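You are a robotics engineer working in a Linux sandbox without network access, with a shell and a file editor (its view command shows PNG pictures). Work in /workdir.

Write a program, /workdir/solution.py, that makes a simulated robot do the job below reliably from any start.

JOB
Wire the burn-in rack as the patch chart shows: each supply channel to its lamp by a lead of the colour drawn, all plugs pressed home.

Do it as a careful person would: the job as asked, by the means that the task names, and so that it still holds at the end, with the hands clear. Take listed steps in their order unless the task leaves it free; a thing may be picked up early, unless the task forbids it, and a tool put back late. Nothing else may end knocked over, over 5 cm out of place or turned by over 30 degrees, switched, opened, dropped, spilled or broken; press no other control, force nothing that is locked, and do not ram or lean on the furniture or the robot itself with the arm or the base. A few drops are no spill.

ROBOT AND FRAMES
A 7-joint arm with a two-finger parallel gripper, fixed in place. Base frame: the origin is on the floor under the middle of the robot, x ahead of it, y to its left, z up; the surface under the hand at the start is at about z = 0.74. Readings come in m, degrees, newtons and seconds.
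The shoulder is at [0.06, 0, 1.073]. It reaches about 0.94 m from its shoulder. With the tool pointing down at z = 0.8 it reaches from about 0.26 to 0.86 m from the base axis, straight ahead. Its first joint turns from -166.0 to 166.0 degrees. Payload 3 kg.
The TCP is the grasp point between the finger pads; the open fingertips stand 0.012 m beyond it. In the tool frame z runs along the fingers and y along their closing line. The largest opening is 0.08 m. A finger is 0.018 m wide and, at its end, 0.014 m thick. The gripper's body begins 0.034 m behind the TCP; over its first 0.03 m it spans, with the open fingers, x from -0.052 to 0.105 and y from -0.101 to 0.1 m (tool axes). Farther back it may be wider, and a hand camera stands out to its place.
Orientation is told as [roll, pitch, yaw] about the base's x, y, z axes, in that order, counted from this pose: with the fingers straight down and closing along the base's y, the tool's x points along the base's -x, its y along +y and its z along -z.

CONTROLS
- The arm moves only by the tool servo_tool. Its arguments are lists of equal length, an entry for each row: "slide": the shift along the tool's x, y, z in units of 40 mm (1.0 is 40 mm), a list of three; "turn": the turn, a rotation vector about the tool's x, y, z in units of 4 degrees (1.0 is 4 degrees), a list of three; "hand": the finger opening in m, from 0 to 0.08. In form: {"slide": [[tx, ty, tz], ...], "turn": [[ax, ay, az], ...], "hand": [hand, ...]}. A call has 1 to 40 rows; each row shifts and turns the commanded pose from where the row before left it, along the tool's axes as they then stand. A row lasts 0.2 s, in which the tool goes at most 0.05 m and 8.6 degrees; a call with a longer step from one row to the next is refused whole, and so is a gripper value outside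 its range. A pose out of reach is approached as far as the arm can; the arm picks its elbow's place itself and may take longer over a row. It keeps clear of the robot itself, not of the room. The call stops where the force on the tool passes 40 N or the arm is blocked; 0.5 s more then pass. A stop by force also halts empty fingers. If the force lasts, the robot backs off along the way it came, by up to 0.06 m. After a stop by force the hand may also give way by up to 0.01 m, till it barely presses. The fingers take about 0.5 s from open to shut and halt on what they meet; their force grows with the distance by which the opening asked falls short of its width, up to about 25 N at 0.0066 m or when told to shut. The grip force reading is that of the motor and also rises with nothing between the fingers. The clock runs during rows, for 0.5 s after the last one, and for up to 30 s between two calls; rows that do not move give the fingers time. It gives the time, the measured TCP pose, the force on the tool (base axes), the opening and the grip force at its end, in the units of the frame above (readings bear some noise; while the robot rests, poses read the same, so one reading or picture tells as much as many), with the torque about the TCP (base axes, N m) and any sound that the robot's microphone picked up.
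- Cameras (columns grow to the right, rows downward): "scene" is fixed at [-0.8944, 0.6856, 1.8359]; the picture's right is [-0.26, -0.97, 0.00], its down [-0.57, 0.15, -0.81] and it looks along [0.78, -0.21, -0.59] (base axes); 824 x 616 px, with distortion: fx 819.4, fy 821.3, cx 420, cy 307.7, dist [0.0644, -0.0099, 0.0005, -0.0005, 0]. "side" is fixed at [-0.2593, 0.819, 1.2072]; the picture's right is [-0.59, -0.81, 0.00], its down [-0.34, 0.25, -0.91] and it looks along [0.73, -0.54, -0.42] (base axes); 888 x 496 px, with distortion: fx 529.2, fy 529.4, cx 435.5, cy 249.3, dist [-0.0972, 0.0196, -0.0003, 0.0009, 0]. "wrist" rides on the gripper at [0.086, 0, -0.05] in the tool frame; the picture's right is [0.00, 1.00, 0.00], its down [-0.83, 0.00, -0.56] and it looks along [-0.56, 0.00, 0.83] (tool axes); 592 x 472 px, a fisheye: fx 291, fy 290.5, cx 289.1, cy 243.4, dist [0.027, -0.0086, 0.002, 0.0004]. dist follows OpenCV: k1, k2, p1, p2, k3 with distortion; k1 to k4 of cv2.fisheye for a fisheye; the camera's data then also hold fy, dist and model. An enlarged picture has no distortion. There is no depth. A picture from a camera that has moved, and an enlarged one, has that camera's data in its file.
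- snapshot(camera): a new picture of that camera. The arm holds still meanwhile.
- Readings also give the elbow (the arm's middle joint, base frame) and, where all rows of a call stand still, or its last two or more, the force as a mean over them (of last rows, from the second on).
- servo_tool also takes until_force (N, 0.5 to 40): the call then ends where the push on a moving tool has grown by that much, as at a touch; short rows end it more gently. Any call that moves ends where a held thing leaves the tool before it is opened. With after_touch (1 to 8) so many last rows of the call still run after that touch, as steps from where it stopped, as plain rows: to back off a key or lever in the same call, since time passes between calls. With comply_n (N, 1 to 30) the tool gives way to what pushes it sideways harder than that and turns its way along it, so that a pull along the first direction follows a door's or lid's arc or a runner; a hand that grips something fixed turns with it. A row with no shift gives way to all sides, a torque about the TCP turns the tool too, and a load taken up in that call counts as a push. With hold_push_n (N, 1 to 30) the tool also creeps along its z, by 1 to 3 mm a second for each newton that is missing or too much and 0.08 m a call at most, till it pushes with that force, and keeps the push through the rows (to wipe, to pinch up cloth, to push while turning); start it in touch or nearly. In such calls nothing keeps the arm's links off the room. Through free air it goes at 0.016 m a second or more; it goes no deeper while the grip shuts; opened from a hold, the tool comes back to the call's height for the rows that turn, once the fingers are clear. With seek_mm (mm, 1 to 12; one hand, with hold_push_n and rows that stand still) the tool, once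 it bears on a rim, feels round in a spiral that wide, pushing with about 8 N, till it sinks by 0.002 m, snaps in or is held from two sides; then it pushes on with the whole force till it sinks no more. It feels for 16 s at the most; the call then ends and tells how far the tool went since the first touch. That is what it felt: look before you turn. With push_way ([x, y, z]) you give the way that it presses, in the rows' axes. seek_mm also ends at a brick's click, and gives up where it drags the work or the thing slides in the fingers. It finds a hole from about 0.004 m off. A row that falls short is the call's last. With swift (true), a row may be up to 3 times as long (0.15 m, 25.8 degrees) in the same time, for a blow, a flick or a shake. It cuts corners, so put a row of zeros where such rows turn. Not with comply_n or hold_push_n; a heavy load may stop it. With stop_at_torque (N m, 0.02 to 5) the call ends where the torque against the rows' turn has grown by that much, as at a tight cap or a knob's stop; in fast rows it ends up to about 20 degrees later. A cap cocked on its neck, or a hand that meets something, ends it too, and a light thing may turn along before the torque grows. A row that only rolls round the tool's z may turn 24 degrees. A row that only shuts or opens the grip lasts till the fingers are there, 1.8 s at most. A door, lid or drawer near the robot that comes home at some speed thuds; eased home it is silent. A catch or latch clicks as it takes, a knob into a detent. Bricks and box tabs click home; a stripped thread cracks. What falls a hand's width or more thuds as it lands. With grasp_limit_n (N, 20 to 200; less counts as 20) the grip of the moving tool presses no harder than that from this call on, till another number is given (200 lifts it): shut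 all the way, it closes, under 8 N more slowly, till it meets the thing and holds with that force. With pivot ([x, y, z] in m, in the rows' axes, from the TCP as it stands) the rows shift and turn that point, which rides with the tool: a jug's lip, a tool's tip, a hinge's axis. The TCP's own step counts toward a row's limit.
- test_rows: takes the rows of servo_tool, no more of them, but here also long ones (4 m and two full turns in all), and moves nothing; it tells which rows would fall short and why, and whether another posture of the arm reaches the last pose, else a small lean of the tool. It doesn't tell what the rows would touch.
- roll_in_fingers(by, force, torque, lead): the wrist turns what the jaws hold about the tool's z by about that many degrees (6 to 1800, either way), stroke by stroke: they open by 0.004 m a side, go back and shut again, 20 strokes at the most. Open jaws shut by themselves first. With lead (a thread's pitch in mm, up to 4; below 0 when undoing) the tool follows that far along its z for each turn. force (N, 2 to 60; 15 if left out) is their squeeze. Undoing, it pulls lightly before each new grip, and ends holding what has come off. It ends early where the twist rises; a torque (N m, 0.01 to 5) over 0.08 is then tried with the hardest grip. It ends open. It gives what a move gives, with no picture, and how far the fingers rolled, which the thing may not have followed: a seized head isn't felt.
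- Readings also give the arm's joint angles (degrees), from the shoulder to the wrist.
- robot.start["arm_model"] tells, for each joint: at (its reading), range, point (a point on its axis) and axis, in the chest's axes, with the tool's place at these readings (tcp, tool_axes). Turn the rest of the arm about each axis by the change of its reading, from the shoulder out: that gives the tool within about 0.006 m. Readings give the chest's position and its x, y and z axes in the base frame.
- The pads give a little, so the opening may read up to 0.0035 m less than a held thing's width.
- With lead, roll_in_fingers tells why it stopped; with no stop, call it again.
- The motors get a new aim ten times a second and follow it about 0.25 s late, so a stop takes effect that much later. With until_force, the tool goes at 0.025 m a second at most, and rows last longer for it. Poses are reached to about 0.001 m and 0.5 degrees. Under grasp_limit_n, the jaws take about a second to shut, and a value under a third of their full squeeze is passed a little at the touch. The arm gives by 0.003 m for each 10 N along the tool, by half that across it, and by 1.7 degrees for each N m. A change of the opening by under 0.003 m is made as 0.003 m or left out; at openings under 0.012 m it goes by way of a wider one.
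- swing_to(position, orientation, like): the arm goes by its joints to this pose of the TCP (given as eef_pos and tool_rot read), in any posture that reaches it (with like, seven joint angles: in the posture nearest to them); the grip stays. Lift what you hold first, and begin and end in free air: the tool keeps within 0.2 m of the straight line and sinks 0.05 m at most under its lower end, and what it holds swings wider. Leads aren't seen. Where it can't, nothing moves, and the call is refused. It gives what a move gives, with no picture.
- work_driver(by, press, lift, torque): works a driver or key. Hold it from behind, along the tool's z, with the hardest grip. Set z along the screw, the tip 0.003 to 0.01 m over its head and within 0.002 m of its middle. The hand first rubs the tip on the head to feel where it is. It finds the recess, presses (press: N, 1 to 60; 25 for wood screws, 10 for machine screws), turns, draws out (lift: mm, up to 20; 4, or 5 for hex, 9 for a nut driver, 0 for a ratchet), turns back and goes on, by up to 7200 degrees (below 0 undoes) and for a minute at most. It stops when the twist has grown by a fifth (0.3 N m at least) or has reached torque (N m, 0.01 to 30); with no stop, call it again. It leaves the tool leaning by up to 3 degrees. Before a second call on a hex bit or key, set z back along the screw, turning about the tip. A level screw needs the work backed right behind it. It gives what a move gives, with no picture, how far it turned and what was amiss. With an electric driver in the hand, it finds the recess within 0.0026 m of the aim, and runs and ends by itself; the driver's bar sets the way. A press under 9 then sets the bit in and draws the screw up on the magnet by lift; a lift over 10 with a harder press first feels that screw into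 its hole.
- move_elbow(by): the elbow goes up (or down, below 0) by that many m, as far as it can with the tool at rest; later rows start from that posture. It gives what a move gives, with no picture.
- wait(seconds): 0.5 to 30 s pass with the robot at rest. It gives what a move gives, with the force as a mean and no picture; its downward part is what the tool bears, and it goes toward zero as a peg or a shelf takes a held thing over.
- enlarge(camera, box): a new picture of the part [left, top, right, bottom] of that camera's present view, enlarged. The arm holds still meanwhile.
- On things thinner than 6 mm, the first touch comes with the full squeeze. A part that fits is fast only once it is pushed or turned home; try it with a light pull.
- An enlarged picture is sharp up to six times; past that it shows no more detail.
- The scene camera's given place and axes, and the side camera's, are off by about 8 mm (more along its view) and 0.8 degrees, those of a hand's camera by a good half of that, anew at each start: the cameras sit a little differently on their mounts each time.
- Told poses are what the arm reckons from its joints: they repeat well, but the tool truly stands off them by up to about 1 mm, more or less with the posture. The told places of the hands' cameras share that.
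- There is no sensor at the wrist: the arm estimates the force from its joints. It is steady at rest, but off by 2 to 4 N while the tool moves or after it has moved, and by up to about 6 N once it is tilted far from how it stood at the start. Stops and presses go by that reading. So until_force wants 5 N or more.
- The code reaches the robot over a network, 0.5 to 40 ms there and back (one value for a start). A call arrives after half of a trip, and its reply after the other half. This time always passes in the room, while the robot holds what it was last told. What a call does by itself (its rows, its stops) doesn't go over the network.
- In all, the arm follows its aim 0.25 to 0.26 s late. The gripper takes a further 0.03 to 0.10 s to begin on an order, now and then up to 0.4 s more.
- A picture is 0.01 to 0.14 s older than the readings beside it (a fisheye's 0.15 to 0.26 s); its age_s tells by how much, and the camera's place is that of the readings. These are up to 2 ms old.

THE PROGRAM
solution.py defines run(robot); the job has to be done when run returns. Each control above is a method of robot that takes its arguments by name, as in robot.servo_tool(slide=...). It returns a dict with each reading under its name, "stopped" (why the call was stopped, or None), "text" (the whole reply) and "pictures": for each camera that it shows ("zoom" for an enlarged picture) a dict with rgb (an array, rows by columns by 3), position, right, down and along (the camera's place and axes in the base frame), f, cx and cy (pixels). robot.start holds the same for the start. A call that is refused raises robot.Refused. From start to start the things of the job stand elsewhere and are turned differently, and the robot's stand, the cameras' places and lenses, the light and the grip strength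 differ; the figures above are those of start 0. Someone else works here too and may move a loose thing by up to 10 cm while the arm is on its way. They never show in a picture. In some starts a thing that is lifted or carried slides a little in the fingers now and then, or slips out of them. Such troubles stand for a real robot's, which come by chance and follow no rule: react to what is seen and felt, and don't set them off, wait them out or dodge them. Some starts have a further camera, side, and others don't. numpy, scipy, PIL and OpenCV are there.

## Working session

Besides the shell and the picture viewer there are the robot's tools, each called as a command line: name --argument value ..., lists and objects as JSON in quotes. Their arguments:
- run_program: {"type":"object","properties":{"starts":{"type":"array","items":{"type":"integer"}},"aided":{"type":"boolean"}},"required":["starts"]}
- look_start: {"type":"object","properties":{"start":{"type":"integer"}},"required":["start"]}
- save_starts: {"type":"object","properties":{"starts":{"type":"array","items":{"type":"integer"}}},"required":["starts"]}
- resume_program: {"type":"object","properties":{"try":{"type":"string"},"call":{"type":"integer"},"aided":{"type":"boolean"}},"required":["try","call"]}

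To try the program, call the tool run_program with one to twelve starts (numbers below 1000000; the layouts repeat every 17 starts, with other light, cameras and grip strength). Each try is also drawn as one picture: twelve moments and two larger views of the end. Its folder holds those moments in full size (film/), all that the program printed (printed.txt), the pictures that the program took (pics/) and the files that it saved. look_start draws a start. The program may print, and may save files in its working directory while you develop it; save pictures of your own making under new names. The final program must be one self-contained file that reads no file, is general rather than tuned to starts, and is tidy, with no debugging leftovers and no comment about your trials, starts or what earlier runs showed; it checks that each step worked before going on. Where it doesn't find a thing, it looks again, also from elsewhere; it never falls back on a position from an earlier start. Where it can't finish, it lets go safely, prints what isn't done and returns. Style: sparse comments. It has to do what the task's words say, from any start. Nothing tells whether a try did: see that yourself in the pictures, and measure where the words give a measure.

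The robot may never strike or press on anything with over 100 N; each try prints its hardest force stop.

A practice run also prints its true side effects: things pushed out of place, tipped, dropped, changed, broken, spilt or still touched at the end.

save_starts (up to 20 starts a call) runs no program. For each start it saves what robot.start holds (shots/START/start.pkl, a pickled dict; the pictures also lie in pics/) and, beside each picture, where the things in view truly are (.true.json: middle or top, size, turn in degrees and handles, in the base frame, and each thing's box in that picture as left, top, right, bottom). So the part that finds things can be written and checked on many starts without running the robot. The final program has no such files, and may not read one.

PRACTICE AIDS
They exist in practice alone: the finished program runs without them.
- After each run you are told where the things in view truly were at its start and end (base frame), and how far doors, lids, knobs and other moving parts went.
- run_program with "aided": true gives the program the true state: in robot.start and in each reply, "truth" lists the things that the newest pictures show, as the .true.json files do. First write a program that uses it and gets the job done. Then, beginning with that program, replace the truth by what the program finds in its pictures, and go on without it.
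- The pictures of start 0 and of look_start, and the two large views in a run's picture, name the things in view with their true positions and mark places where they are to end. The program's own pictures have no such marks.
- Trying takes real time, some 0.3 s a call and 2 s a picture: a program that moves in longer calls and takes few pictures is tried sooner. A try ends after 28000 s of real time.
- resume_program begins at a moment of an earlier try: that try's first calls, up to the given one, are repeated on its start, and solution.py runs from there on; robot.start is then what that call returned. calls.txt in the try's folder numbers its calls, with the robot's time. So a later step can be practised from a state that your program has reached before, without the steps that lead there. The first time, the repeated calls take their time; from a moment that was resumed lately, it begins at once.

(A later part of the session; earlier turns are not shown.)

```bash
cd /workdir; cat src/c_leads.py src/d_hand.py
```

```text
# Plugs and cables

def ring(along, half, corner):
    angles = np.radians([90 * side + a for side in range(4) for a in (0, 30, 60, 90)])
    sides = np.repeat([[1, 1], [-1, 1], [-1, -1], [1, -1]], 4, axis=0) * (half - corner)
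    return np.column_stack([np.full(16, along), sides + corner * np.column_stack([np.cos(angles), np.sin(angles)])])


BODY = np.vstack([ring(s * x, half, corner) for s in (1, -1) for x, half, corner in ((13, 5.8, 2.0), (11.8, 7, 3.0))])
RELIEF = np.vstack([ring(-NOSE, 4.5, 4.5), ring(TAIL, 3.0, 3.0)])
CABLE_ROOT = np.vstack([ring(TAIL, 3.2, 3.2), ring(TAIL - 15, 5.0, 5.0)])
CORE = np.array(list(itertools.product(np.linspace(-10, 10, 7), (-4, -2, 0, 2, 4), (0,))), float)
NECK = np.array([[x, 0, 0] for x in range(-16, -30, -2)], float)


@dataclass(eq=False)
class Plug:
    colour: str
    centre: np.ndarray
    axes: np.ndarray  # x points along the pin
    score: float = 0.0
    socket: int = None

    @property
    def yaw(self):
        return bearing(self.axes[:, 0])

    @property
    def pitch(self):
        return float(np.degrees(np.arcsin(self.axes[2, 0])))

    def at(self, along):
        return self.centre + along * self.axes[:, 0]

    def place(self, points):
        return self.centre + points @ self.axes.T

    def moved(self, change):
        """Shifted and turned (rotation vector) in its own axes."""
        return replace(self, centre=self.place(change[:3]), axes=self.axes @ turned(np.radians(change[3:])))


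def seated(colour, socket):
    return Plug(colour, SOCKETS[socket] - [NOSE, 0, 0], np.eye(3), socket=socket)


def outline(plug, view):
    """The points of a plug, in its own axes, that make its outline in a view."""
    parts = (BODY, RELIEF, CABLE_ROOT)
    images = [view.project(plug.place(part)).astype(np.float32) for part in parts]
    loops = [cv2.convexHull(uv, returnPoints=False).ravel() for uv in images]
    found = []
    for i, count in ((0, 48), (1, 20)):
        loop = np.append(loops[i], loops[i][0])
        arc = np.append(0, np.cumsum(np.linalg.norm(np.diff(images[i][loop], axis=0), axis=1)))
        both = np.column_stack([np.interp(np.arange(count) * arc[-1] / count, arc, column)
                                for column in np.hstack([parts[i], images[i]])[loop].T])
        others = [images[k][loops[k]] for k in range(3) if k != i]
        found += [row[:3] for row in both if all(cv2.pointPolygonTest(o, tuple(row[3:]), False) < 0 for o in others)]
    return np.array(found).reshape(-1, 3)


def open_outline(plug, view):
    """The part of the outline that nothing of another colour, nor a finger, lies against."""
    points = outline(plug, view)
    places = plug.place(points)
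    free = view.shows(places) & (sample(view.edges(plug.colour)[1], view.project(places)) > 1.5)
    return points[free]


def outline_miss(plug, view, points):
    return sample(view.edges(plug.colour)[0], view.project(points)) * view.pixel_size(points)


def likeness(plug, view):
    """From 0 to 1, how well a view bears the plug out."""
    points = plug.place(open_outline(plug, view))
    if len(points) < 12:
        return 0.0
    inside = view.project(plug.place(np.vstack([CORE, NECK])))
    own = sample(view.tint[plug.colour], inside)
    filled = np.minimum(own + sample(view.other_tints[plug.colour], inside), 1)
    tolerance = 0.5 + 0.5 * view.pixel_size(plug.centre)
    miss = outline_miss(plug, view, points)
    on_edge = np.maximum(np.exp(-(miss / tolerance) ** 2), 0.25 * (miss < 0)).mean()
    return float(on_edge * filled[:len(CORE)].mean() ** 2 * filled[len(CORE):].mean() * min(1.0, 2 * own.mean()))


def fit_plug(guess, views, spread):
    """Move the plug, by about spread (mm and degrees, its own axes), till its outline fits the views."""
    views = [view for view in views if view.shows(guess.at(-NOSE)) and view.shows(guess.at(NOSE))]
    if not views:
        return replace(guess, score=0.0)
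    change, nudges = np.zeros(6), np.vstack([np.zeros(6), np.diag([0.3] * 3 + [1.5] * 3)])
    for scale in (3.0, 2.0, 1.4, 1.0, 0.7, 0.5, 0.5):
        trials = [guess.moved(change + nudge) for nudge in nudges]
        normal = np.diag(1 / np.square(spread))
        pull = -normal @ change
        for view in views:
            points = open_outline(trials[0], view)
            miss = outline_miss(guess, view, np.array([trial.place(points) for trial in trials]))
            slope = (miss[1:] - miss[0]) / nudges.sum(axis=0)[:, None]
            weight = (1 + (miss[0] / scale) ** 2) ** -2 / (0.5 + view.pixel_size(guess.centre)) ** 2
            normal += (slope * weight) @ slope.T
            pull -= (slope * weight) @ miss[0]
        change += np.linalg.solve(normal, pull)
    plug = guess.moved(change)
    scores = [likeness(plug, view) for view in views]
    return replace(plug, score=float(np.average(scores, weights=[v.pixel_size(plug.centre) ** -2 for v in views])))


def fit_loose(guess, views):
    """Fit a plug that most likely lies flat, but may be propped up or hang."""
    plug = fit_plug(guess, views, (8.0, 8.0, 3.0, 10.0, 6.0, 30.0))
    if 0.1 < plug.score < 0.7:
        askew = fit_plug(plug, views, (8.0, 8.0, 8.0, 25.0, 25.0, 30.0))
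        if askew.score > plug.score + 0.05:
            return askew
    return plug


def fit_seated(colour, socket, views):
    """The plug of that colour in a socket, home or half out; None if there is none."""
    home = seated(colour, socket)
    fits = [fit_plug(home, views, (4.0, 0.7, 0.7, 10.0, 3.0, 3.0))]
    if fits[0].score < 0.7:
        half_out = fit_plug(replace(home, centre=home.at(-6)), views, (3.0, 2.5, 2.5, 10.0, 10.0, 10.0))
        fits.append(replace(half_out, score=half_out.score - 0.1))
    dbg2('   seat', colour, SOCKET_NAMES[socket], [(p.centre - home.centre, round(p.score, 2)) for p in fits])  #DBG
    fits = [plug for plug in fits if plug.score > 0.3 and np.linalg.norm((plug.at(TIP) - SOCKETS[socket])[1:]) < 4]
    return max(fits, key=lambda plug: plug.score, default=None)


INSIDE = np.vstack([CORE * 1.2, NECK])
AROUND = np.array([[x, s * 10.5, 0] for x in range(-12, 13, 4) for s in (1, -1)]
                  + [[x, s * 7.5, 0] for x in range(-18, -28, -3) for s in (1, -1)]
                  + [[x, y, 0] for x in (17, 19) for y in (-6, -3, 0, 3, 6)], float)


def plug_guesses(view, colour):
    """Rough poses of whatever is thick enough to be a plug lying on the bench."""
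    x, y = np.mgrid[-400:-10:1.5, -540:540:1.5]
    level = np.stack([x, y, np.full_like(x, HALF_WIDTH)], axis=-1)
    usable = view.shows(level) & (view.pixel_size(level) < 1.7)
    own, other = (view.warp(tint[colour], level) * usable for tint in (view.tint, view.other_tints))
    disc = cv2.getStructuringElement(cv2.MORPH_ELLIPSE, (9, 9)).astype(np.float32)
    own_share, other_share = (cv2.filter2D(image, -1, disc / disc.sum()) for image in (own, other))
    rows, columns = 2 * np.array(np.nonzero(((own_share > 0.35) & (own_share + other_share > 0.7))[::2, ::2]))
    turns = np.array([attitude(yaw) for yaw in range(0, 360, 10)])
    pattern = (np.vstack([INSIDE, AROUND]) @ turns.transpose(0, 2, 1))[..., 1::-1] / 1.5
    uv = np.column_stack([columns, rows])[:, None, None] + pattern
    inside = sample(np.minimum(own + 0.6 * other, 1), uv[..., :len(INSIDE), :]).mean(axis=-1)
    match = inside - 0.5 * sample(own, uv[..., len(INSIDE):, :]).mean(axis=-1)
    return [Plug(colour, level[rows[i], columns[i]], turns[k], score=match[i, k] + 0.1 / view.pixel_size(level[rows[i], columns[i]]))
            for i, k in zip(*np.nonzero(match > 0.6))]


def loose_plugs(views, colour, plugged):
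    """The plugs of a colour that lie on the bench, the clearest first."""
    guesses, found = sorted((g for view in views for g in plug_guesses(view, colour)), key=lambda g: -g.score), []
    for _ in range(16):
        if guesses:
            found.append(fit_loose(guesses[0], views))
            dbg2('   cand', colour, guesses[0].centre, round(guesses[0].yaw), round(guesses[0].score, 2), found[-1].centre, round(found[-1].yaw), round(found[-1].pitch), round(found[-1].score, 2))  #DBG
            tip, good = guesses[0].at(TIP), found[-1].score > 0.7
            guesses = [g for g in guesses if np.linalg.norm(g.at(TIP) - tip) > 9
                       and not (good and np.linalg.norm(g.centre - found[-1].centre) < 11)]
    return distinct(found, plugged, 0.4)


def distinct(found, known, least):
    """The good fits, best first, but none twice and none that is in fact in a socket."""
    kept = []
    for plug in sorted(found, key=lambda p: -p.score):
        if (plug.score > least and (plug.at(TIP)[0] < 0 or plug.centre[2] < 25)
                and all(np.linalg.norm(plug.centre - other.centre) > 11 for other in kept + known)):
            kept.append(plug)
    return kept


STRIDE = CABLE_LENGTH / 60
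BENDS = np.array([b for b in itertools.product((-0.4, -0.24, -0.1, 0, 0.1, 0.24, 0.4), repeat=2) if np.hypot(*b) < 0.45])


def off_cable(points, views, colour):
    """How badly the views deny that a cable of that colour runs through the points."""
    total, weights = np.zeros(len(points)), np.full(len(points), 0.01)
    for view in views:
        uv, size = view.project(points), view.pixel_size(points)
        own, other = (sample(distance, uv) * size for distance in view.edges(colour))
        faint, hidden = 5 - 9 * sample(view.tint[colour], uv), 1.3 + other + 0.1 * np.abs(own)
        miss = np.minimum(np.clip(own + 1.6, 0, np.maximum(faint, 1.6)), hidden)
        weight = view.shows(points) / np.maximum(size, 1.0) ** 4
        total, weights = total + weight * miss**2, weights + weight
    return (total + 0.03) / weights


def trace(plug, views, length, width=250):
    """The likeliest courses of a plug's cable over that length: their points and costs, best first."""
    paths, ways, costs = plug.at(TAIL)[None, None], -plug.axes[None, :, 0], np.zeros(1)
    for _ in range(round(length / STRIDE)):
        side = np.cross(UP, ways) + 1e-6
        side /= np.linalg.norm(side, axis=1, keepdims=True)
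        ways = (ways[:, None] + BENDS @ np.stack([side, np.cross(ways, side)], axis=1)).reshape(-1, 3)
        ways /= np.linalg.norm(ways, axis=1, keepdims=True)
        parents = np.repeat(np.arange(len(paths)), len(BENDS))
        points = paths[parents, -1] + STRIDE * ways
        costs = ((costs[:, None] + 8 * (BENDS**2).sum(axis=1)).ravel() + off_cable(points, views, plug.colour)
                 + np.clip(1.0 - points[:, 2], 0, 2))
        order = np.argsort(costs)[:12 * width]
        cells = np.round(np.hstack([points[order] / (2.5, 2.5, 4), ways[order] * 4])).astype(int)
        keep = order[np.sort(np.unique(cells, axis=0, return_index=True)[1])[:width]]
        paths, ways, costs = np.hstack([paths[parents[keep]], points[keep, None]]), ways[keep], costs[keep]
    return paths, costs


def join(first, second):
    """The cost and course of the best cable made of two traced halves."""
    (a, cost_a), (b, cost_b) = first, second
    way_a, way_b = (a[:, -1] - a[:, -2])[:, None] / STRIDE, (b[:, -2] - b[:, -1]) / STRIDE
    way, gap = (way_a + way_b) / 2, b[:, -1] - a[:, None, -1]
    along = (gap * way).sum(axis=2)
    across = np.linalg.norm(gap - along[..., None] * way, axis=2)
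    total = cost_a[:, None] + cost_b + (along / 6) ** 2 + (across / 3) ** 2 + 6 * ((way_a - way_b) ** 2).sum(axis=2)
    i, j = np.unravel_index(total.argmin(), total.shape)
    return min(total[i, j], 300.0), np.vstack([a[i], b[j, ::-1]])


def pairings(items):
    """All ways to group the items in twos; of an odd number, one stays single."""
    if len(items) < 2:
        yield []
    elif len(items) % 2:
        for single in items:
            yield from pairings([item for item in items if item is not single])
    else:
        for partner in items[1:]:
            for rest in pairings([item for item in items[1:] if item is not partner]):
                yield [(items[0], partner)] + rest


def plugged_in(views, colour):
    def tinted(socket):
        core = seated(colour, socket).place(CORE - [3, 0, 0])
        return max(sample(view.tint[colour], view.project(core)).mean() for view in views) > 0.4

    found = [fit_seated(colour, socket, views) for socket in range(len(SOCKETS)) if tinted(socket)]
    return [plug for plug in found if plug]


def far_end(plug, views):
    """Follow a plug's cable to the plug at its other end, lying or in the air."""
    path = trace(plug, views, CABLE_LENGTH)[0][0]
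    end, way = path[-1], path[-2] - path[-5]
    poses = [(np.append(end[:2], HALF_WIDTH), attitude(bearing(way))),
             (end, attitude(bearing(way), np.degrees(np.arctan2(way[2], np.hypot(*way[:2])))))]
    fits = [fit_loose(Plug(plug.colour, place + ahead * axes[:, 0], axes), views)
            for place, axes in poses for ahead in range(5, 45, 7)]
    dbg2('   far end', end, [(p.centre.round(), round(p.yaw), round(p.pitch), round(p.score, 2)) for p in fits if p.score > 0.2])  #DBG
    return max(fits, key=lambda fit: fit.score)


@dataclass(eq=False)
class Lead:
    ends: list  # its two plugs, the one for the left socket first
    sockets: list  # where they belong
    path: np.ndarray

    @property
    def colour(self):
        return self.ends[0].colour

    @cached_property
    def line(self):
        """Its middle line, from nose to nose."""
        first, last = ([plug.at(along) for along in np.linspace(NOSE, TAIL, 6)[:-1]] for plug in self.ends)
        return np.vstack([first, self.path, last[::-1]])

    @property
    def seen_wired(self):
        return all(plug.socket == socket and plug.score > 0 for plug, socket in zip(self.ends, self.sockets))

    def lay_at(self, *plugs):
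        return all(plug.colour == end.colour and np.linalg.norm(plug.centre - end.centre) < 25
                   for plug, end in zip(plugs, self.ends))


def misplacement(plug, socket):
    if plug.socket is None:
        return np.linalg.norm(plug.centre - SOCKETS[socket]) ** 2 / 100
    return 0.0 if plug.socket == socket else 1e5


def find_leads(views, colour, chart, last_seen):
    """The leads of a colour, each given to a row of the chart, and whether all of that is beyond doubt."""
    rows = [sorted(row[:2]) for row in chart if row[2] == colour]
    plugged = plugged_in(views, colour)
    plugs = plugged + loose_plugs(views, colour, plugged)
    if len(plugs) < 2 * len(rows):
        plugs += distinct([far_end(plug, views) for plug in plugs], plugs, 0.25)
    plugs = plugs[:max(2 * len(rows), len(plugged))]
    halves = {plug: trace(plug, views, CABLE_LENGTH / 2) for plug in plugs}
    cables = {pair: join(halves[pair[0]], halves[pair[1]]) for pair in itertools.combinations(plugs, 2)}

    def cost(pairing):
        return sum(cables[a, b][0] + 0.02 * np.linalg.norm(a.centre - b.centre)
                   - 30 * any({a.socket, b.socket} == set(row) for row in rows)
                   - sum(300 if lead.seen_wired else 15 for lead in last_seen if lead.lay_at(a, b) or lead.lay_at(b, a))
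                   for a, b in pairing)

    best, *others = sorted(pairings(plugs), key=cost)
    dbg('  ', colour, [(SOCKET_NAMES[p.socket] + '%+.1f' % (p.centre[0] + NOSE) if p.socket is not None else '%d,%d,%d/%d' % (*p.centre, p.yaw)) + ' %.2f' % p.score for p in plugs], [round(cost(p)) for p in [best] + others])  #DBG
    clear = len(plugs) == 2 * len(rows) and all(cost(other) > cost(best) + 15 for other in others)
    if not best:
        return [], clear
    costs = np.array([[[sum(map(misplacement, ends, row)) for ends in (pair, pair[::-1])] for row in rows]
                      for pair in best])
    ways = 1 - 2 * costs.argmin(axis=2)
    return [Lead(list(best[i][::ways[i, j]]), rows[j], cables[best[i]][1][::ways[i, j]])
            for i, j in zip(*linear_sum_assignment(costs.min(axis=2)))], clear
# Taking hold of a lead

FINGER_HALF, FINGER_THICK, FINGER_TIP = 9.0, 14.0, 12.0
OPENING = 26.0
GRIP_AT, LOW_GRIP, HIGH_GRIP = -3.0, 9.0, 12.3  # the TCP along a plug and over its axis
STAND_OFF = 14.0  # from the pin to the panel while the plug is lined up
TRAVEL_Z = 72.0  # the fingertips clear the cables that are plugged in
OVER_PIN = np.array([[NOSE + x, y, HALF_WIDTH] for x in range(1, 10) for y in range(-4, 5)], float)
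HAND = np.array([[x, side * y, z] for side in (1, -1) for x, y, z in (
    (-9, 28, 12), (9, 28, 12), (-20, 101, -34), (20, 101, -34), (-33, 101, -55), (33, 101, -55),
    (-52, 25, -58), (105, 25, -40))], float)


@dataclass
class Grasp:
    place: np.ndarray
    axes: np.ndarray
    landing: np.ndarray  # where the fingers come down, to slide from there
    cost: float
    opening: float = OPENING


def clutter_round(plug, cable, views):
    """Points inside whatever else lies about a plug, and for each whether it is the plug's own cable."""
    grid = np.mgrid[-95:96:2.0, -95:96:2.0, CABLE_RADIUS:62:2.2].reshape(3, -1).T + plug.centre * [1, 1, 0]
    grid = grid[(grid[:, 0] < -2) & (np.abs((grid - plug.centre) @ plug.axes) > (NOSE, HALF_WIDTH, HALF_WIDTH)).any(axis=1)]
    for view in views:
        coloured = np.maximum(view.tint["red"], view.other_tints["red"])
        grid = grid[~view.shows(grid) | (sample(coloured, view.project(grid)) > 0.5)]
    shown = np.array([view.shows(grid) for view in views])
    images = [view.project(grid) for view in views]
    found, own = [], []
    for colour in COLOURS:
        inside = np.array([sample(v.edges(colour)[0], uv) * v.pixel_size(grid) < -0.6 for v, uv in zip(views, images)])
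        covered = np.array([sample(v.edges(colour)[1], uv) < 1 for v, uv in zip(views, images)])
        there = (inside | covered | ~shown).all(axis=0) & ((inside & shown).sum(axis=0) >= 2)
        there &= (shown & ~inside).sum(axis=0) <= 1
        if colour == plug.colour:
            there &= ~np.all([on_plug(plug, v, uv) | ~s for v, uv, s in zip(views, images, shown)], axis=0)
        near = np.linalg.norm((grid[there, None] - cable) / (6.5, 6.5, 8), axis=2).min(axis=1) < 1
        found.append(grid[there])
        own.append(near & (colour == plug.colour))
    return np.vstack(found), np.concatenate(own)


def on_plug(plug, view, uv):
    mask = np.zeros(view.rgb.shape[:2], np.uint8)
    hull = cv2.convexHull(view.project(plug.place(np.vstack([BODY * 1.1, RELIEF]))).round().astype(np.int32))
    return sample(cv2.fillConvexPoly(mask, hull, 1).astype(np.float32), uv) > 0.2


def can_stand(arm, place, axes):
    """Whether the hand keeps off the rack there, and the wrist within its turn."""
    x, _, z = (place + HAND @ axes.T).T
    touches = ((x > -5) & (z < RACK_TOP + 5)) | ((x > LAMP_FRONT - 5) & (z < LAMP_TOP + 5))
    wrist = bearing(arm.origin + arm.turn @ place) - bearing(arm.turn[:, 0]) - yaw_of(axes)
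    return not touches.any() and abs(yaw_of(axes)) < 115 and -190 < wrist < 108


def best_approach(arm, place, yaw, tilt, top, clutter, opening=OPENING):
    """The way to bring the open fingers to a place that catches the least of other cables between them.

    The fingers come down where the bench is free and slide in, which pushes a cable that is in the way aside.
    """
    axes, level = hand_axes(yaw, tilt), attitude(yaw)
    if not can_stand(arm, place, axes):
        return Grasp(place, axes, place, np.inf)
    points, own = clutter
    ahead, left, rise = ((points - place) @ level).T
    ahead = ahead + rise * np.tan(np.radians(tilt))
    tips = place[2] - FINGER_TIP * np.cos(np.radians(tilt)) - FINGER_HALF * np.sin(np.radians(tilt))
    stiff = (points[:, 0] > -62) & (points[:, 2] > 28)  # plugs in their sockets, and the cable just behind them
    resists = np.clip(stiff * (opening / 2 + FINGER_THICK - 5 - np.abs(left)) / 12, 0.06, 1)

    def caught(shift, lift=0.0):
        aside = np.abs(left - shift[1]) - opening / 2
        weight = np.where(own, 0.3 * (aside > -3), np.where((aside < FINGER_THICK / 2) | stiff, 1.0, 0.3))
        inside = np.clip((FINGER_HALF + 5 - np.abs(ahead - shift[0])) / 3, 0, 1) * (aside < FINGER_THICK + 3)
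        return weight * inside * (points[:, 2] + 0.5 > tips + lift)

    there = caught((0, 0))
    best = Grasp(place, axes, place, there.sum())
    for shift in map(np.array, itertools.product(range(-70, 71, 7), range(-48, 49, 8))):
        lift = max(top + 1.5 - tips, 0.0) if shift[1] else 0.0
        cost = 3 + 0.08 * np.linalg.norm(shift) + 2 * bool(shift[1])
        if cost < best.cost:
            margin = 0.0 if shift[0] > 0 and not shift[1] else 6.0  # but for its heel, a fingertip rides over cables
            stays = np.where(points[:, 2] + 0.5 < tips + lift + margin, 1.0, resists)
            cost += caught(shift, lift).sum() + (caught(shift / 2, lift) + there) @ stays
            landing = place + level @ [*shift, 0] + lift * UP
            if cost < best.cost and can_stand(arm, landing, axes):
                best = Grasp(place, axes, landing, cost)
    return replace(best, opening=opening)


def plug_grasps(arm, plug, clutter, turn=0.0):
    """Ways to take a plug; one that is taken askew turns straight as the fingers close."""
    skews = ((0, OPENING, 0), (13, OPENING, 6), (-13, OPENING, 6), (28, 35.0, 12), (-28, 35.0, 12))
    for (skew, opening, toll), (rise, weak) in itertools.product(skews, ((LOW_GRIP, 0), (HIGH_GRIP, 3))):
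        place = plug.at(GRIP_AT)
        place[2] = max(place[2], HALF_WIDTH) + rise
        tilt = np.clip(TILT + plug.pitch, 2, 20) if not turn else 5.0
        top = plug.centre[2] + HALF_WIDTH
        grasp = best_approach(arm, place, plug.yaw + turn + skew, tilt, top, clutter, opening)
        yield replace(grasp, cost=grasp.cost + toll + weak)


def cable_grasps(arm, cable, clutter):
    for i, skew in itertools.product(range(2, len(cable) - 1, 2), (0, 30, -30, 180, 150, -150)):
        place = cable[i].copy()
        place[2] = max(place[2] + 6, FINGER_TIP + 1.7)
        grasp = best_approach(arm, place, bearing(cable[i - 1] - cable[i + 1]) + skew, 0.0, cable[i, 2] + 4, clutter)
        yield replace(grasp, cost=grasp.cost + 4 + i + 3 * (skew % 180 != 0))


def overhead(place, axes):
    """The point at travelling height from which the fingers go straight along themselves to a place."""
    return place + axes[:, 2] * max(TRAVEL_Z - place[2], 0) / axes[2, 2]


def turn_to(arm, place, axes, **options):
    """Go there without turning the wrist the wrong way round."""
    first, last = yaw_of(arm.axes), yaw_of(axes)
    halfway = [((arm.aim + place) / 2, hand_axes((first + last) / 2))] if abs(last - first) > 150 else []
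    return arm.follow(halfway + [(place, axes)], **options)


def withdraw(arm):
    """Open a little and rise clear."""
    arm.grip(max(arm.gap + 4, OPENING))
    arm.go(overhead(arm.position, arm.axes) + 10 * UP, step=25)


def feel_to(arm, place, axes):
    """Go there gently; False if something is met well short of it."""
    if not arm.go(place, axes, step=5, until_force=8):
        arm.go(arm.position + 0.7 * UP, axes, rest=0)
    return np.linalg.norm(arm.position - place) < 5


def take_hold(arm, grasp, least, most):
    """Close on the lead; False, with the hand clear again, if the fingers don't hold what was meant."""
    if grasp.cost == np.inf:
        return False
    if turn_to(arm, overhead(grasp.landing, grasp.axes), grasp.axes, opening=grasp.opening):
        stops = map(tuple, (grasp.landing, np.append(grasp.place[:2], grasp.landing[2]), grasp.place))
        if all(feel_to(arm, place, grasp.axes) for place in dict.fromkeys(stops)):
            arm.grip(0)
            if least < arm.gap < most:
                return True
    withdraw(arm)
    return False


def lift_out(arm, grasp, plug, clutter):
    """Go back the way the fingers slid in, draw the pin from under any cable, and rise."""
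    along, left, up = ((clutter[0] - plug.centre) @ plug.axes).T
    over_pin = np.any((along > 6) & (along < TIP + 4) & (np.abs(left) < 9) & (up > 0))
    ahead = heading(yaw_of(grasp.axes))
    slid = (grasp.landing - grasp.place) @ ahead
    clear = grasp.landing - ahead * (28 + slid if over_pin and -28 < slid < 1 else 0)
    dbg('  over pin', over_pin, clear - grasp.landing)  #DBG
    stops = (grasp.place + 3 * UP, grasp.landing + 3 * UP, clear + 3 * UP, np.append(clear[:2], TRAVEL_Z))
    return arm.follow([(stop, grasp.axes) for stop in stops], step=15, rest=0)


def in_hand(arm, plug):
    """The plug in the tool's frame, squared up between the pads."""
    centre, (x, _, z) = (plug.centre - arm.position) @ arm.axes, plug.axes[:, 0] @ arm.axes
    along = np.array([x, 0, z]) / np.hypot(x, z)
    return replace(plug, centre=centre * [1, 0, 1], axes=np.column_stack([along, [0, 1, 0], np.cross(along, [0, 1, 0])]))


def in_room(arm, held):
    return replace(held, centre=arm.position + arm.axes @ held.centre, axes=arm.axes @ held.axes)


def is_hooked(plug, view):
    beyond, lit = view.project(plug.place(OVER_PIN)), np.median(sample(view.grey, view.project(plug.place(CORE))))
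    own = (sample(view.tint[plug.colour], beyond) > 0.7) & (sample(view.grey, beyond) > 0.6 * lit)
    return own.mean() > 0.35 or (sample(view.other_tints[plug.colour], beyond) > 0.5).mean() > 0.12


def measure_held(arm, held):
    """See where the plug now sits between the pads (None if it isn't there), and whether a cable hangs on its pin."""
    expected, place, axes = in_room(arm, held), arm.position, arm.axes
    view = arm.look_closely(expected.place(np.vstack([BODY, RELIEF])), 40)

    def behind_pads(points):
        x, y, _ = np.moveaxis((points - place) @ axes, -1, 0)
        return (np.abs(y) > 5.3) & (x < FINGER_HALF - 2)

    view.hidden = behind_pads
    fits = []
    for ahead, (up, dip) in itertools.product((0, 5, -5, 10), ((0, 0), (-3, 0), (3, 0), (0, 15), (0, -15))):
        guess = expected.moved(np.array([ahead, 0, up, 0, dip, 0], float))
        fits.append(fit_plug(guess, [view], (2.0, 0.5, 3.0, 1.5, 6.0, 1.5)))
        if fits[-1].score > 0.76:
            break
    plug = max(fits, key=lambda p: p.score)
    hooked = is_hooked(plug, view)
    dbg('   held', held.centre, '->', (plug.centre - place) @ axes, 'pitch %.1f -> %.1f' % (expected.pitch, plug.pitch), [round(f.score, 2) for f in fits], 'HOOKED' * int(hooked), truth_near(arm, plug))  #DBG
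    return in_hand(arm, plug) if plug.score > 0.4 and arm.gap > 11 else None, hooked


# Plugging in

def facing(held, socket, depth):
    """The tool's pose that has the held plug's tip that deep in a socket."""
    lean = np.degrees(np.arcsin(held.axes[2, 0]))
    axes = hand_axes(0, np.clip(lean, TILT - 3, TILT + 14))
    return SOCKETS[socket] + [depth, 0, 0] - axes @ held.at(TIP), axes


def sits_well(held):
    """Whether a plug so held can go home, straight and with the fingers off the panel."""
    lean = np.degrees(np.arcsin(held.axes[2, 0]))
    corner = ([-FINGER_HALF, 0, FINGER_TIP] - held.centre) @ held.axes
    return TILT - 10 < lean < TILT + 20 and 0 < corner[0] < NOSE - 0.5 and corner[2] < 5


def press_home(arm, held, socket):
    """Push the plug till it snaps in or sits firmly; False if its pin was not in the socket."""
    for past in (5.5, 8.0):
        arm.go(*facing(held, socket, TIP - NOSE + past), step=1.5, rest=3)
        snapped, push = "snap" in arm.heard, -arm.force[0]
        if snapped or push > 28:
            break
    arm.go(arm.aim - [0.25 * max(push - 3, 0), 0, 0])
    return snapped or (push > 15 and in_room(arm, held).at(TIP)[0] > 6)


def carry(arm, held, socket):
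    place, axes = facing(held, socket, -STAND_OFF)
    x, y, _ = arm.aim
    stops = [(min(x, -70), y, TRAVEL_Z), (-70, place[1], TRAVEL_Z), (place[0], place[1], TRAVEL_Z)]
    return arm.follow([(stop, axes) for stop in stops], step=25, swing=6)


def unhook(arm):
    """Back away from the rack, pin down, so that any cable slides off it."""
    y, axes = arm.aim[1], hand_axes(0, -12)
    arm.follow([((x, y, TRAVEL_Z - 8), axes) for x in (-75, -200)], step=5, swing=3, until_force=9)


def plug_in(arm, held, socket):
    """Put the held plug into a socket; False if it is still outside."""
    for attempt, miss in enumerate(((0, 0), (0, 0), (0, 0), (0, 1.5), (0, -1.5), (1.5, 0), (-1.5, 0))):
        arm.go(*facing(held, socket, -STAND_OFF), step=15, rest=3)
        held, hooked = measure_held(arm, held)
        if held is None or not sits_well(held):
            return False
        if hooked and attempt == 0:
            unhook(arm)
            carry(arm, held, socket)
            continue
        offset = np.array([0, *miss])
        place, axes = facing(held, socket, -3)
        arm.go(place + offset, axes, step=5)
        if np.linalg.norm(arm.position - place - offset) > 0.8:
            arm.go(place + offset, axes)
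        arm.go(facing(held, socket, 6)[0] + offset, axes, step=2, until_force=22)
        depth = in_room(arm, held).at(TIP)[0]
        dbg('   depth %.1f' % depth, 'F', arm.force)  #DBG
        entered = depth > 2.5 or (depth > 1 and arm.force[0] > -13)
        if "snap" in arm.heard or (entered and press_home(arm, held, socket)):
            return True
    arm.go(*facing(held, socket, -STAND_OFF), step=15)
    return False


def grip_seated(arm, plug):
    """Take hold of a plug that is in a socket; the plug in the tool's frame, or None."""
    axes = hand_axes(0, TILT)
    place = np.array([plug.at(GRIP_AT - 2)[0], SOCKET_Y[plug.socket], SOCKET_Z + LOW_GRIP])
    arm.go(place + [-40, 0, 60], axes, opening=OPENING)
    if take_hold(arm, Grasp(place, axes, place, 0.0), 12, 15.5):
        return in_hand(arm, replace(plug, centre=np.append(plug.centre[0], SOCKETS[plug.socket, 1:]), axes=np.eye(3)))
    return None
```

```bash
cd /workdir; cat src/e_plan.py src/f_job.py; cat dev/dbg_head.py; cat dev/sum.sh
```

```text
# The order of the work. Points on the bench are complex numbers here.

def flat(points):
    return points @ [1, 1j, 0]


def spaced(line, count):
    arc = np.append(0, np.cumsum(np.abs(np.diff(line))))
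    return np.interp(np.linspace(0, arc[-1], count), arc, line)


def course(lead, moved):
    """About how a lead lies once those of its ends are plugged in: like a spring that the bench holds back."""
    if not moved:
        return flat(lead.line)
    ends = [seated(plug.colour, lead.sockets[end]) if end in moved else plug for end, plug in enumerate(lead.ends)]
    clamped = np.array([plug.socket is not None for plug in ends])
    old, start, finish = spaced(flat(lead.line[2:-2]), 17), flat(ends[0].centre), flat(ends[1].centre)
    bearings = np.unwrap(np.angle(np.diff(old)))

    def line(angles):
        return start + np.append(0, np.cumsum(np.exp(1j * angles))) * 0.98 * (CABLE_LENGTH - 2 * TAIL) / 16

    def strain(angles):
        shifts = np.append((line(angles) - old) / 500, (line(angles)[-1] - finish) / 5)
        askew = np.angle(np.exp(1j * angles[[0, -1]]) * [-1, 1])
        return np.concatenate([np.diff(angles - 0.4 * bearings), shifts.real, shifts.imag, 3 * clamped * askew])

    bent = line(least_squares(strain, bearings, method="lm", ftol=1e-4).x)
    return spaced(np.concatenate([[flat(ends[0].at(NOSE))], bent, [flat(ends[1].at(NOSE))]]), len(lead.line))


def crossings(a, b):
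    """Where two lines cross, as (piece of the one, piece of the other, sense)."""
    way_a, way_b, gap = np.diff(a)[:, None], np.diff(b), np.conj(b[:-1] - a[:-1, None])
    sense = (np.conj(way_a) * way_b).imag + 1e-9
    along = np.array([(gap * way_b).imag, (gap * way_a).imag]) / sense
    return [(i, j, np.sign(sense[i, j])) for i, j in np.argwhere(((along >= 0) & (along < 1)).all(axis=0))]


def underneath(a, i, b, j, views):
    """How likely that piece of one lead is under that piece of another."""
    def hidden(lead, piece, colour):
        points = np.linspace(lead.line[max(piece - 1, 0)], lead.line[min(piece + 2, len(lead.line) - 1)], 20)
        view = min(views, key=lambda v: v.pixel_size(points[0]) + 9 * (not v.shows(points).all()))
        return sample(view.tint[colour], view.project(points)).max()

    signs = (b.line[j, 2] - a.line[i, 2]) / 30
    if a.colour != b.colour:
        signs += hidden(a, i, b.colour) - hidden(b, j, a.colour)
    return float(signs > 0) if abs(signs) > 0.2 else 0.5


def crowding(line, places):
    return np.exp(-(np.abs(np.subtract.outer(places, line)) / 25) ** 2).sum(axis=-1)


def lies_under(plug, socket):
    """Whether a plug in that socket would keep the fingers from this one."""
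    return plug.centre[0] > -70 and abs(plug.centre[1] - SOCKET_Y[socket]) < 22


def wiring_order(leads, views):
    """The loose ends, as (lead, end), in the order that buries, drags and winds up the other leads least."""
    lie = cache(course)

    @cache
    def cover(lead, end, other, other_moved):
        plug = lead.ends[end]
        return (crowding(lie(other, other_moved), flat(plug.at(GRIP_AT)))
                + sum(8 * lies_under(plug, other.sockets[k]) for k in other_moved))

    @cache
    def pull(lead, end, moved, other, other_moved, crossed):
        """The cost of drawing a lead along beneath another, and their crossings after it, told from both."""
        before, after = lie(lead, moved), lie(lead, moved | {end})
        fresh, kept, cost = crossings(after, lie(other, other_moved)), [], 0.0
        loose = [k * len(after) for k in (0, 1) if other.ends[k].socket is None and k not in other_moved]
        for i, j, sense, under in crossed:
            cost += under * max(abs(after[i] - before[i]) - 90, 0) / 2 * sum(np.exp(-((j - k) / 22) ** 2) for k in loose)
            _, same = min([(abs(c[0] - i) + abs(c[1] - j), c) for c in fresh if c[2] == sense] + [(45, ())])
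            if same:
                fresh.remove(same)
                kept.append((*same, under))
            else:
                cost += under * 14 * np.exp(-abs(i - end * len(after)) / 18)
        kept += [(*crossing, 0.0) for crossing in fresh]
        return cost, tuple(kept), tuple((j, i, -sense, 1 - under) for i, j, sense, under in kept)

    def move(order, crossed, lead, end):
        moved = {owner: frozenset(k for done, k in order if done is owner) for owner in leads}
        crossed, crowd, cost = dict(crossed), 0.0, 0.0
        for other in leads:
            if other is not lead:
                drag, crossed[lead, other], crossed[other, lead] = pull(
                    lead, end, moved[lead], other, moved[other], crossed[lead, other])
                crowd, cost = crowd + cover(lead, end, other, moved[other]), cost + drag
        partner_y = SOCKET_Y[lead.sockets[1 - end]] if moved[lead] else lead.ends[1 - end].centre[1]
        pinch = max(60 - (SOCKET_Y[lead.sockets[end]] - partner_y) * (1 - 2 * end), 0) / 8
        move.parts = crowd + crowd**2 / 6, cost, pinch  #DBG
        return cost + crowd + crowd**2 / 6 + pinch, crossed

    start = {(a, b): tuple((i, j, sense, underneath(a, i, b, j, views))
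                           for i, j, sense in crossings(flat(a.line), flat(b.line)))
             for a, b in itertools.permutations(leads, 2)}
    ends = [(lead, end) for lead in leads for end in (0, 1) if lead.ends[end].socket is None]
    plans = [(0.0, [], start)]
    for _ in ends:
        best = {}
        for (cost, order, crossed), step in itertools.product(plans, ends):
            if step not in order:
                more, now_crossed = move(order, crossed, *step)
                key = frozenset(order + [step]), tuple(now_crossed.values())
                if key not in best or cost + more < best[key][0]:
                    best[key] = cost + more, order + [step], now_crossed
        plans = sorted(best.values(), key=lambda plan: plan[0])[:1000]
    cost, order, _ = plans[0]  #DBG
    over, out = start, []  #DBG
    for k, step in enumerate(order):  #DBG
        more, over = move(order[:k], over, *step)  #DBG
        out.append(SOCKET_NAMES[step[0].sockets[step[1]]] + ''.join('%s%.0f' % t for t in zip('cdp', move.parts) if t[1] > 0.5))  #DBG
    dbg('  ORDER %.0f' % cost, ' '.join(out))  #DBG
    return plans[0][1]


# Dragging a lead free

@dataclass
class Drag:
    grasp: Grasp
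    place: np.ndarray  # where the tool goes with it
    axes: np.ndarray


def other_lines(lead, leads):
    return np.concatenate([flat(other.line) for other in leads if other is not lead] + [[0]])


def free_place(plug, lead, leads):
    """A spot near the plug where it can be taken up again without hindrance."""
    others, partner = other_lines(lead, leads), lead.ends[1 - lead.ends.index(plug)]
    places = np.add.outer(np.arange(-220, -99, 15), 1j * (plug.centre[1] + np.arange(-120, 121, 15))).ravel()
    span = np.abs(places - flat(partner.centre))
    costs = (crowding(others, places) + crowding(others, places - 25) + np.maximum(np.abs(span - 160) - 90, 0) / 10
             + np.abs(places - flat(plug.centre)) / 60
             + np.maximum(-150 - places.real, np.abs(places.imag) - 380).clip(0) / 40)
    return np.array([places[costs.argmin()].real, places[costs.argmin()].imag, HALF_WIDTH])


def short_drags(arm, plug, cable, clutter, goal):
    """Ways to take a plug to a goal and turn it to the rack, held the wrong way round or just behind it."""
    for grasp in [*plug_grasps(arm, plug, clutter, 180.0), *cable_grasps(arm, cable, clutter)]:
        for share in np.linspace(1, 0, 11):
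            turn = attitude(-share * np.clip(plug.yaw, -140, 140))
            place, axes = goal + turn @ (grasp.place - plug.centre), turn @ grasp.axes
            if abs(yaw_of(grasp.axes) - share * plug.yaw) < 115 and can_stand(arm, place, axes):
                yield Drag(grasp, np.append(place[:2], grasp.place[2]), axes)
                break


def long_drags(arm, lead, plug, others):
    """Ways to pull on a lead farther along, so that its plug trails out to a free place."""
    end = lead.ends.index(plug)
    line, partner = flat(lead.line[::1 - 2 * end]), flat(lead.ends[1 - end].centre)
    for i, reverse in itertools.product(range(20, 44, 2), (1, -1)):
        trailing = (i - 5) * STRIDE - TAIL
        hands = np.add.outer(np.arange(-300, -139, 20), 1j * (line[i].imag + np.arange(-180, 181, 20))).ravel()
        gap = line[2] - hands
        way = gap / np.abs(gap)
        trailed = hands + way * np.minimum(np.abs(gap), trailing)
        costs = (crowding(others, trailed) + crowding(others, trailed - 25 * way) + 6 * np.angle(way) ** 2
                 + crowding(others, np.linspace(line[i], hands, 6)).mean(axis=0)
                 + (trailed.real + 100).clip(0) / 10 + (50 - np.abs(trailed - line[2])).clip(0) / 2
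                 + (np.abs(hands - partner) + trailing - CABLE_LENGTH - 15).clip(0) + np.abs(hands - line[i]) / 50)
        axes = hand_axes(np.angle(reverse * (line[i - 1] - line[i + 1]), deg=True))
        hold, goal = (np.array([p.real, p.imag, FINGER_TIP + 1.7]) for p in (line[i], hands[costs.argmin()]))
        if can_stand(arm, hold, axes) and can_stand(arm, goal, axes):
            yield Drag(Grasp(hold, axes, hold, 10 + trailing / 30 + costs.min()), goal, axes)


# The job

OVERVIEW = [(-115, y, 270) for y in (220, 0, -220)]
SECOND_LOOK = [(-170, 330, 220), (-95, 200, 210), (-200, 70, 200), (-95, 0, 210), (-200, -70, 200),
               (-95, -200, 210), (-170, -330, 220)]
MOST_STEPS, MOST_TRIES = 70, 10
ONE_CABLE = 3.3  # the fingers stay wider than this if they have caught a second one
PROUD, PROUD_IF_PRESSED, PROUD_FROM_AFAR = 0.9, 1.6, 3.0  # how far a plug may be seen to stand out beyond the rest


class Job:
    def __init__(self, robot):
        self.arm = Arm(robot)
        self.chart, self.leads, self.views, self.seen_closely = [], [], [], False
        self.tries, self.misses, self.clearings = Counter(), Counter(), Counter()
        self.mendings, self.presses, self.snags = Counter(), Counter(), defaultdict(list)

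    def run(self):
        self.chart = find_rack(self.arm)
        for _ in range(MOST_STEPS):
            self.take_stock()
            if self.mend() or self.wire():
                continue
            if self.undone():
                self.take_stock(thorough=True)
            self.check_seats()
            if not (self.mend() or self.wire()):
                return
        self.take_stock(thorough=True)
        self.check_seats()

    @property
    def plugged(self):
        return [plug for lead in self.leads for plug in lead.ends if plug.socket is not None]

    def rise(self):
        x, y, z = self.arm.position
        if z < 140:
            turn_to(self.arm, np.array([min(x, -70), y, 150]), hand_axes(0, 5), rest=0)

    def look_over(self, places):
        arm = self.arm
        return [arm.look_from(place, hand_axes(0, -15)) for place in places[::1 if arm.position[1] > 0 else -1]]

    def take_stock(self, thorough=False):
        """Find all leads anew, with more pictures where the first leave a doubt."""
        self.rise()
        views = self.look_over(OVERVIEW)
        self.arm.untwist()
        dbg('STOCK', self.arm.robot.n)  #DBG
        found = [] if thorough else [find_leads(views, colour, self.chart, self.leads) for colour in COLOURS]
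        if thorough or not all(clear for _, clear in found):
            views += self.look_over(SECOND_LOOK)
            dbg('STOCK', self.arm.robot.n, 'thorough')  #DBG
            found = [find_leads(views, colour, self.chart, self.leads) for colour in COLOURS]
        self.leads, self.views, self.seen_closely = [lead for leads, _ in found for lead in leads], views, False

    def check_seats(self):
        """Measure from close above how far the plugs stand out of their sockets."""
        for group in np.arange(len(SOCKETS)).reshape(-1, 3):
            self.arm.stand_near((40, 0.9 * SOCKET_Y[group].mean(), 165), hand_axes(0))
            view = self.arm.look_closely(np.vstack([SOCKETS[group], SOCKETS[group] - [50, 0, 0]]), 25)
            for lead in self.leads:
                lead.ends = [plug.socket in group and fit_seated(plug.colour, plug.socket, [view]) or plug
                             for plug in lead.ends]
        self.arm.stand_near(OVERVIEW[-1], hand_axes(0))
        self.seen_closely = True
        dbg('SEATS', self.arm.robot.n, sorted('%s%+.1f(%.1f) %.2f' % (SOCKET_NAMES[p.socket], p.at(NOSE)[0], self.stands_out(p), p.score) for p in self.plugged))  #DBG

    def stands_out(self, plug):
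        """How far a plug's nose is off the line of the others."""
        x, y, _ = np.array([other.at(NOSE) for other in self.plugged] + [[0, -400, 0], [0, 400, 0]]).T
        return np.polyval(siegelslopes(x, y), plug.centre[1]) - plug.at(NOSE)[0]

    def is_home(self, plug, socket):
        limits = (PROUD, PROUD_IF_PRESSED) if self.seen_closely else (PROUD_FROM_AFAR, np.inf)
        return plug.socket == socket and self.stands_out(plug) < limits[self.presses[socket] > 0]

    def undone(self):
        done = [lead.sockets for lead in self.leads if all(map(self.is_home, lead.ends, lead.sockets))]
        return [row for row in self.chart if sorted(row[:2]) not in done]

    def mend(self):
        """See to a plug that stands proud or is in the wrong socket; False if there is none to see to."""
        patience = MOST_TRIES if self.seen_closely else 2
        for lead in self.leads:
            for plug, socket in zip(lead.ends, lead.sockets):
                if plug.socket is not None and not self.is_home(plug, socket) and self.mendings[plug.socket] < patience:
                    self.mendings[plug.socket] += 1
                    if plug.socket == socket and self.presses[socket] < 2:
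                        self.press_again(plug)
                    else:
                        self.replug(lead, plug, socket)
                    return True
        return False

    def wire(self):
        """Plug in the next loose end; False if there is none that can be tried."""
        taken = [plug.socket for plug in self.plugged]
        waiting = [(lead, lead.ends[end], lead.sockets[end]) for lead, end in wiring_order(self.leads, self.views)]
        ready = [step for step in waiting if step[2] not in taken and self.tries[step[2]] < MOST_TRIES]
        if not ready:
            return False
        lead, plug, socket = min(ready, key=lambda step: self.tries[step[2]] // 5)
        self.presses.clear()
        for owner, other, _ in waiting:
            if other is not plug and lies_under(other, socket) and self.clearings[socket] < 2:
                self.clearings[socket] += 1
                dbg('CLEAR', other.colour, other.centre)  #DBG
                self.drag_free(owner, other, self.inspect(other))
                return True
        self.connect(lead, plug, socket)
        return True

    def inspect(self, plug):
        """Look at a loose plug from four sides; it, the start of its cable and the clutter, or None."""
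        arm = self.arm
        x, y, _ = plug.centre
        side = 70 * np.sign(arm.position[1] - y)
        stands = [((min(x + 85, 40), y, 160), 0), ((min(x + 35, -30), y + side, 140), 0),
                  ((min(x + 35, -30), y - side, 140), 0), ((min(x, -45), y, TRAVEL_Z + 8), 6)]
        views = [arm.look_from(place, hand_axes(0, tilt)) for place, tilt in stands]
        seen = fit_loose(plug, views)
        dbg('  inspect', arm.robot.n, seen.centre, 'yaw %.0f pitch %.0f' % (seen.yaw, seen.pitch), [round(likeness(seen, v), 2) for v in views], truth_near(arm, seen))  #DBG
        if seen.score < 0.3 or likeness(seen, views[-1]) < 0.15:
            return None
        cable = trace(seen, views, 90)[0][0]
        return seen, cable, clutter_round(seen, cable, views)

    def connect(self, lead, plug, socket):
        arm = self.arm
        self.tries[socket] += 1
        dbg('CONNECT', plug.colour, plug.centre, SOCKET_NAMES[socket], 'try', self.tries[socket])  #DBG
        found = self.inspect(plug)
        if not found:
            if self.tries[socket] % 3 == 0:
                self.drag_free(lead, plug, found)
            return
        seen, _, clutter = found
        grasp = min(plug_grasps(arm, seen, clutter), key=lambda g: g.cost)
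        dbg('  grasp', grasp.place, 'slide', grasp.landing - grasp.place, 'cost %.1f' % grasp.cost, 'clutter', len(clutter[0]))  #DBG
        cost = grasp.cost if self.misses[socket] < 2 else np.inf
        if cost > 18 + 5 * self.tries[socket] and self.drag_free(lead, plug, found, cost):
            self.misses[socket] = 0
            return
        if not take_hold(arm, grasp, 12, 15.5):
            self.misses[socket] += 1
            return
        self.misses[socket] = 0
        held = in_hand(arm, seen)
        self.deliver(lead, plug, socket, lift_out(arm, grasp, seen, clutter) and held)

    def deliver(self, lead, plug, socket, held):
        """Plug in what the fingers hold, or else lay it down."""
        if held and carry(self.arm, held, socket) and plug_in(self.arm, held, socket):
            dbg('  OUTCOME home')  #DBG
            lead.ends[lead.ends.index(plug)] = seated(plug.colour, socket)
            withdraw(self.arm)
        else:
            dbg('  OUTCOME out')  #DBG
            self.put_down(free_place(plug, lead, self.leads))

    def put_down(self, place):
        """Lay whatever the fingers still hold on the bench."""
        arm = self.arm
        if arm.gap > 2:
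            stops = ((min(arm.aim[0], -50), arm.aim[1], TRAVEL_Z), np.append(place[:2], TRAVEL_Z))
            arm.follow([(stop, hand_axes(0, TILT)) for stop in stops], step=25)
            arm.go(place + (HIGH_GRIP + 2) * UP, step=5, until_force=8)
        withdraw(arm)

    def drag_free(self, lead, plug, found, limit=np.inf):
        """Drag a plug to a free place; False if there is no way to that costs less than the limit."""
        arm, others = self.arm, other_lines(lead, self.leads)
        snags = self.snags[lead.sockets[lead.ends.index(plug)]]
        drags = list(long_drags(arm, lead, plug, others))
        if found:
            drags += short_drags(arm, *found, free_place(plug, lead, self.leads))

        def cost(drag):
            hold = flat(drag.grasp.place)
            return drag.grasp.cost + 4 * crowding(others, hold) + 20 * crowding(snags, hold) + 8 * len(snags)

        drag = min(drags, key=cost, default=None)
        if drag is None or cost(drag) >= limit:
            return False
        grasp = drag.grasp
        dbg('  ASIDE', grasp.place - plug.centre, 'yaw %.0f' % yaw_of(grasp.axes), 'slide', grasp.landing - grasp.place, 'cost %.1f %.1f' % (grasp.cost, cost(drag)), 'to', drag.place)  #DBG
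        by_cable = abs(flat(grasp.place - plug.centre)) > 25
        came = take_hold(arm, grasp, 2, ONE_CABLE if by_cable and len(snags) < 3 else 24)
        if came:
            stops = [(grasp.place + 14 * UP, grasp.axes)] + [(drag.place + rise * UP, drag.axes) for rise in (14, 2)]
            came = arm.follow(stops, step=5, swing=3, until_force=7)
            withdraw(arm)
        if not came:
            snags.append(flat(grasp.place))
        return True

    def press_again(self, plug):
        dbg('PRESS', SOCKET_NAMES[plug.socket], plug.centre)  #DBG
        held = grip_seated(self.arm, plug)
        if held:
            press_home(self.arm, held, plug.socket)
            self.presses[plug.socket] += 1
            withdraw(self.arm)

    def replug(self, lead, plug, socket):
        """Pull a plug out and put it where it belongs, if that socket is free."""
        arm = self.arm
        dbg('UNPLUG', SOCKET_NAMES[plug.socket], plug.centre)  #DBG
        held = grip_seated(arm, plug)
        if held and arm.go(arm.aim - [25, 0, 0], step=2):
            self.presses.clear()
            unhook(arm)
            free = all(other is plug or other.socket != socket for other in self.plugged)
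            self.deliver(lead, plug, socket, free and held)
        elif held:
            withdraw(arm)


def run(robot):
    robot = Spy(robot)  #DBG
    job = Job(robot)
    try:
        job.run()
    except (Stuck, robot.Refused) as reason:
        print(f"Stopped: {reason}")
        if job.arm.opening == 0:
            job.put_down(job.arm.position * [0, 1, 0] + [-130, 0, HALF_WIDTH])
    job.rise()
    for channel, lamp, colour in job.undone():
        print(f"Not done: channel {SOCKET_NAMES[channel]} to lamp {SOCKET_NAMES[lamp]} ({colour})")
    print('steps', sum(job.tries.values()), 'time', job.arm.reply['time_s'], 'undone', len(job.undone()))  #DBG
import pickle as _pk, time as _time
np.set_printoptions(precision=2, suppress=True, linewidth=220)
_LOG = open('log.txt', 'w'); _META = []; _T0 = _time.time()
def dbg(*a): print(*a, file=_LOG, flush=True)
class Spy:
    def __init__(s, robot): s._r = robot; s.n = 0; s.start = robot.start; s.Refused = robot.Refused; s.truth = None
    def __getattr__(s, name):
        f = getattr(s._r, name)
        def call(**kw):
            rep = f(**kw); s.n += 1
            if rep.get('truth'): s.truth = rep['truth']
            for p in rep.get('pictures', {}).values(): p['call'] = s.n; p['truth'] = rep.get('truth')
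            return rep
        return call
_view_of, _follow = Arm.view_of, Arm.follow
def _v(self, picture, *a, **k):
    v = _view_of(self, picture, *a, **k)
    if 'call' in picture:
        _META.append(dict(pic={k: x for k, x in picture.items() if k != 'rgb'}, position=v.position, axes=v.axes, tool=(self.position, self.axes), frame=(self.origin, self.turn), err=self.camera_error, gap=self.gap))
        _pk.dump(_META, open('meta.pkl', 'wb'))
    return v
def _f(self, poses, *a, **k):
    ok = _follow(self, poses, *a, **k); r = self.reply
    dbg('  #%d t=%.0f/%.0f' % (self.robot.n, r['time_s'], _time.time() - _T0), 'to', np.round(poses[-1][0], 1), 'err', np.round(self.position - poses[-1][0], 1), 'yaw %.0f' % yaw_of(self.axes), 'F', np.round(self.force, 0), 'gap %.1f' % self.gap, 'J', ' '.join('%d' % j for j in r['joint angles']), self.heard, '' if ok else 'FAILED %s' % r['stopped'])
    return ok
Arm.view_of, Arm.follow = _v, _f
def dbg2(*a): pass
def truth_near(arm, plug):
    T = [((np.array(x['centre']) * 1000 - arm.origin) @ arm.turn, x) for x in arm.robot.truth or [] if 'plug' in x['name']]
    if not T: return ''
    c, x = min(T, key=lambda t: np.linalg.norm(t[0] - plug.centre))
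    return 'TRUTH off %s yaw %.0f tilt %s' % (np.round(plug.centre - c, 1), wrap(plug.yaw - x['yaw'] - 90 + bearing(arm.turn[:, 0])), x['tilt']) if np.linalg.norm(c - plug.centre) < 15 else ''
#!/bin/bash
# sum.sh RUNPREFIX : a short account of the runs
for d in /workdir/runs/$1*; do echo "== $(basename $d) $(grep -c thorough $d/log.txt) thorough, $(grep -c UNTWIST $d/log.txt) untwist"
grep "^CONNECT\|ASIDE\|OUTCOME\|^PRESS\|^CLEAR\|^UNPLUG\|  grasp\|^SEATS\|HOOKED\|pop\|thud\|FAILED" $d/log.txt | python3 -c "
import sys,re
out=''
for l in sys.stdin:
    w=l.split(); n=[round(float(x)) for x in re.findall(r'-?\d+\.?\d*',l)]
    if w[0]=='CONNECT': out+=' | %s%s(%d,%d)'%(w[1][0],w[-3],n[0],n[1])
    elif w[0]=='grasp':
        c=re.search(r'cost (\S+)',l).group(1); out+='' if c=='0.0' else ' c'+c.split('.')[0]
    elif w[0]=='ASIDE': out+=' ASIDE'
    elif w[0]=='OUTCOME': out+=' ok' if w[1]=='home' else ' OUT'
    elif w[0] in('PRESS','UNPLUG','CLEAR'): out+=' | %s %s'%(w[0],w[1])
    elif w[0]=='SEATS': x=[float(v) for v in re.findall(r'\((-?\d+\.\d)\)',l)]; out+=' | SEATS%s n%d %.1f..%.1f'%(w[1],len(x),min(x+[9]),max(x+[-9]))
    else: out+=' ['+w[0]+(' pop' if 'pop' in l else '')+(' thud' if 'thud' in l else '')+(' short' if 'FAILED None' in l else ' '+re.sub(r'.*row \d+: ','',l)[:22].strip() if 'FAILED' in l else '')+']'
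print(out)"
done
```

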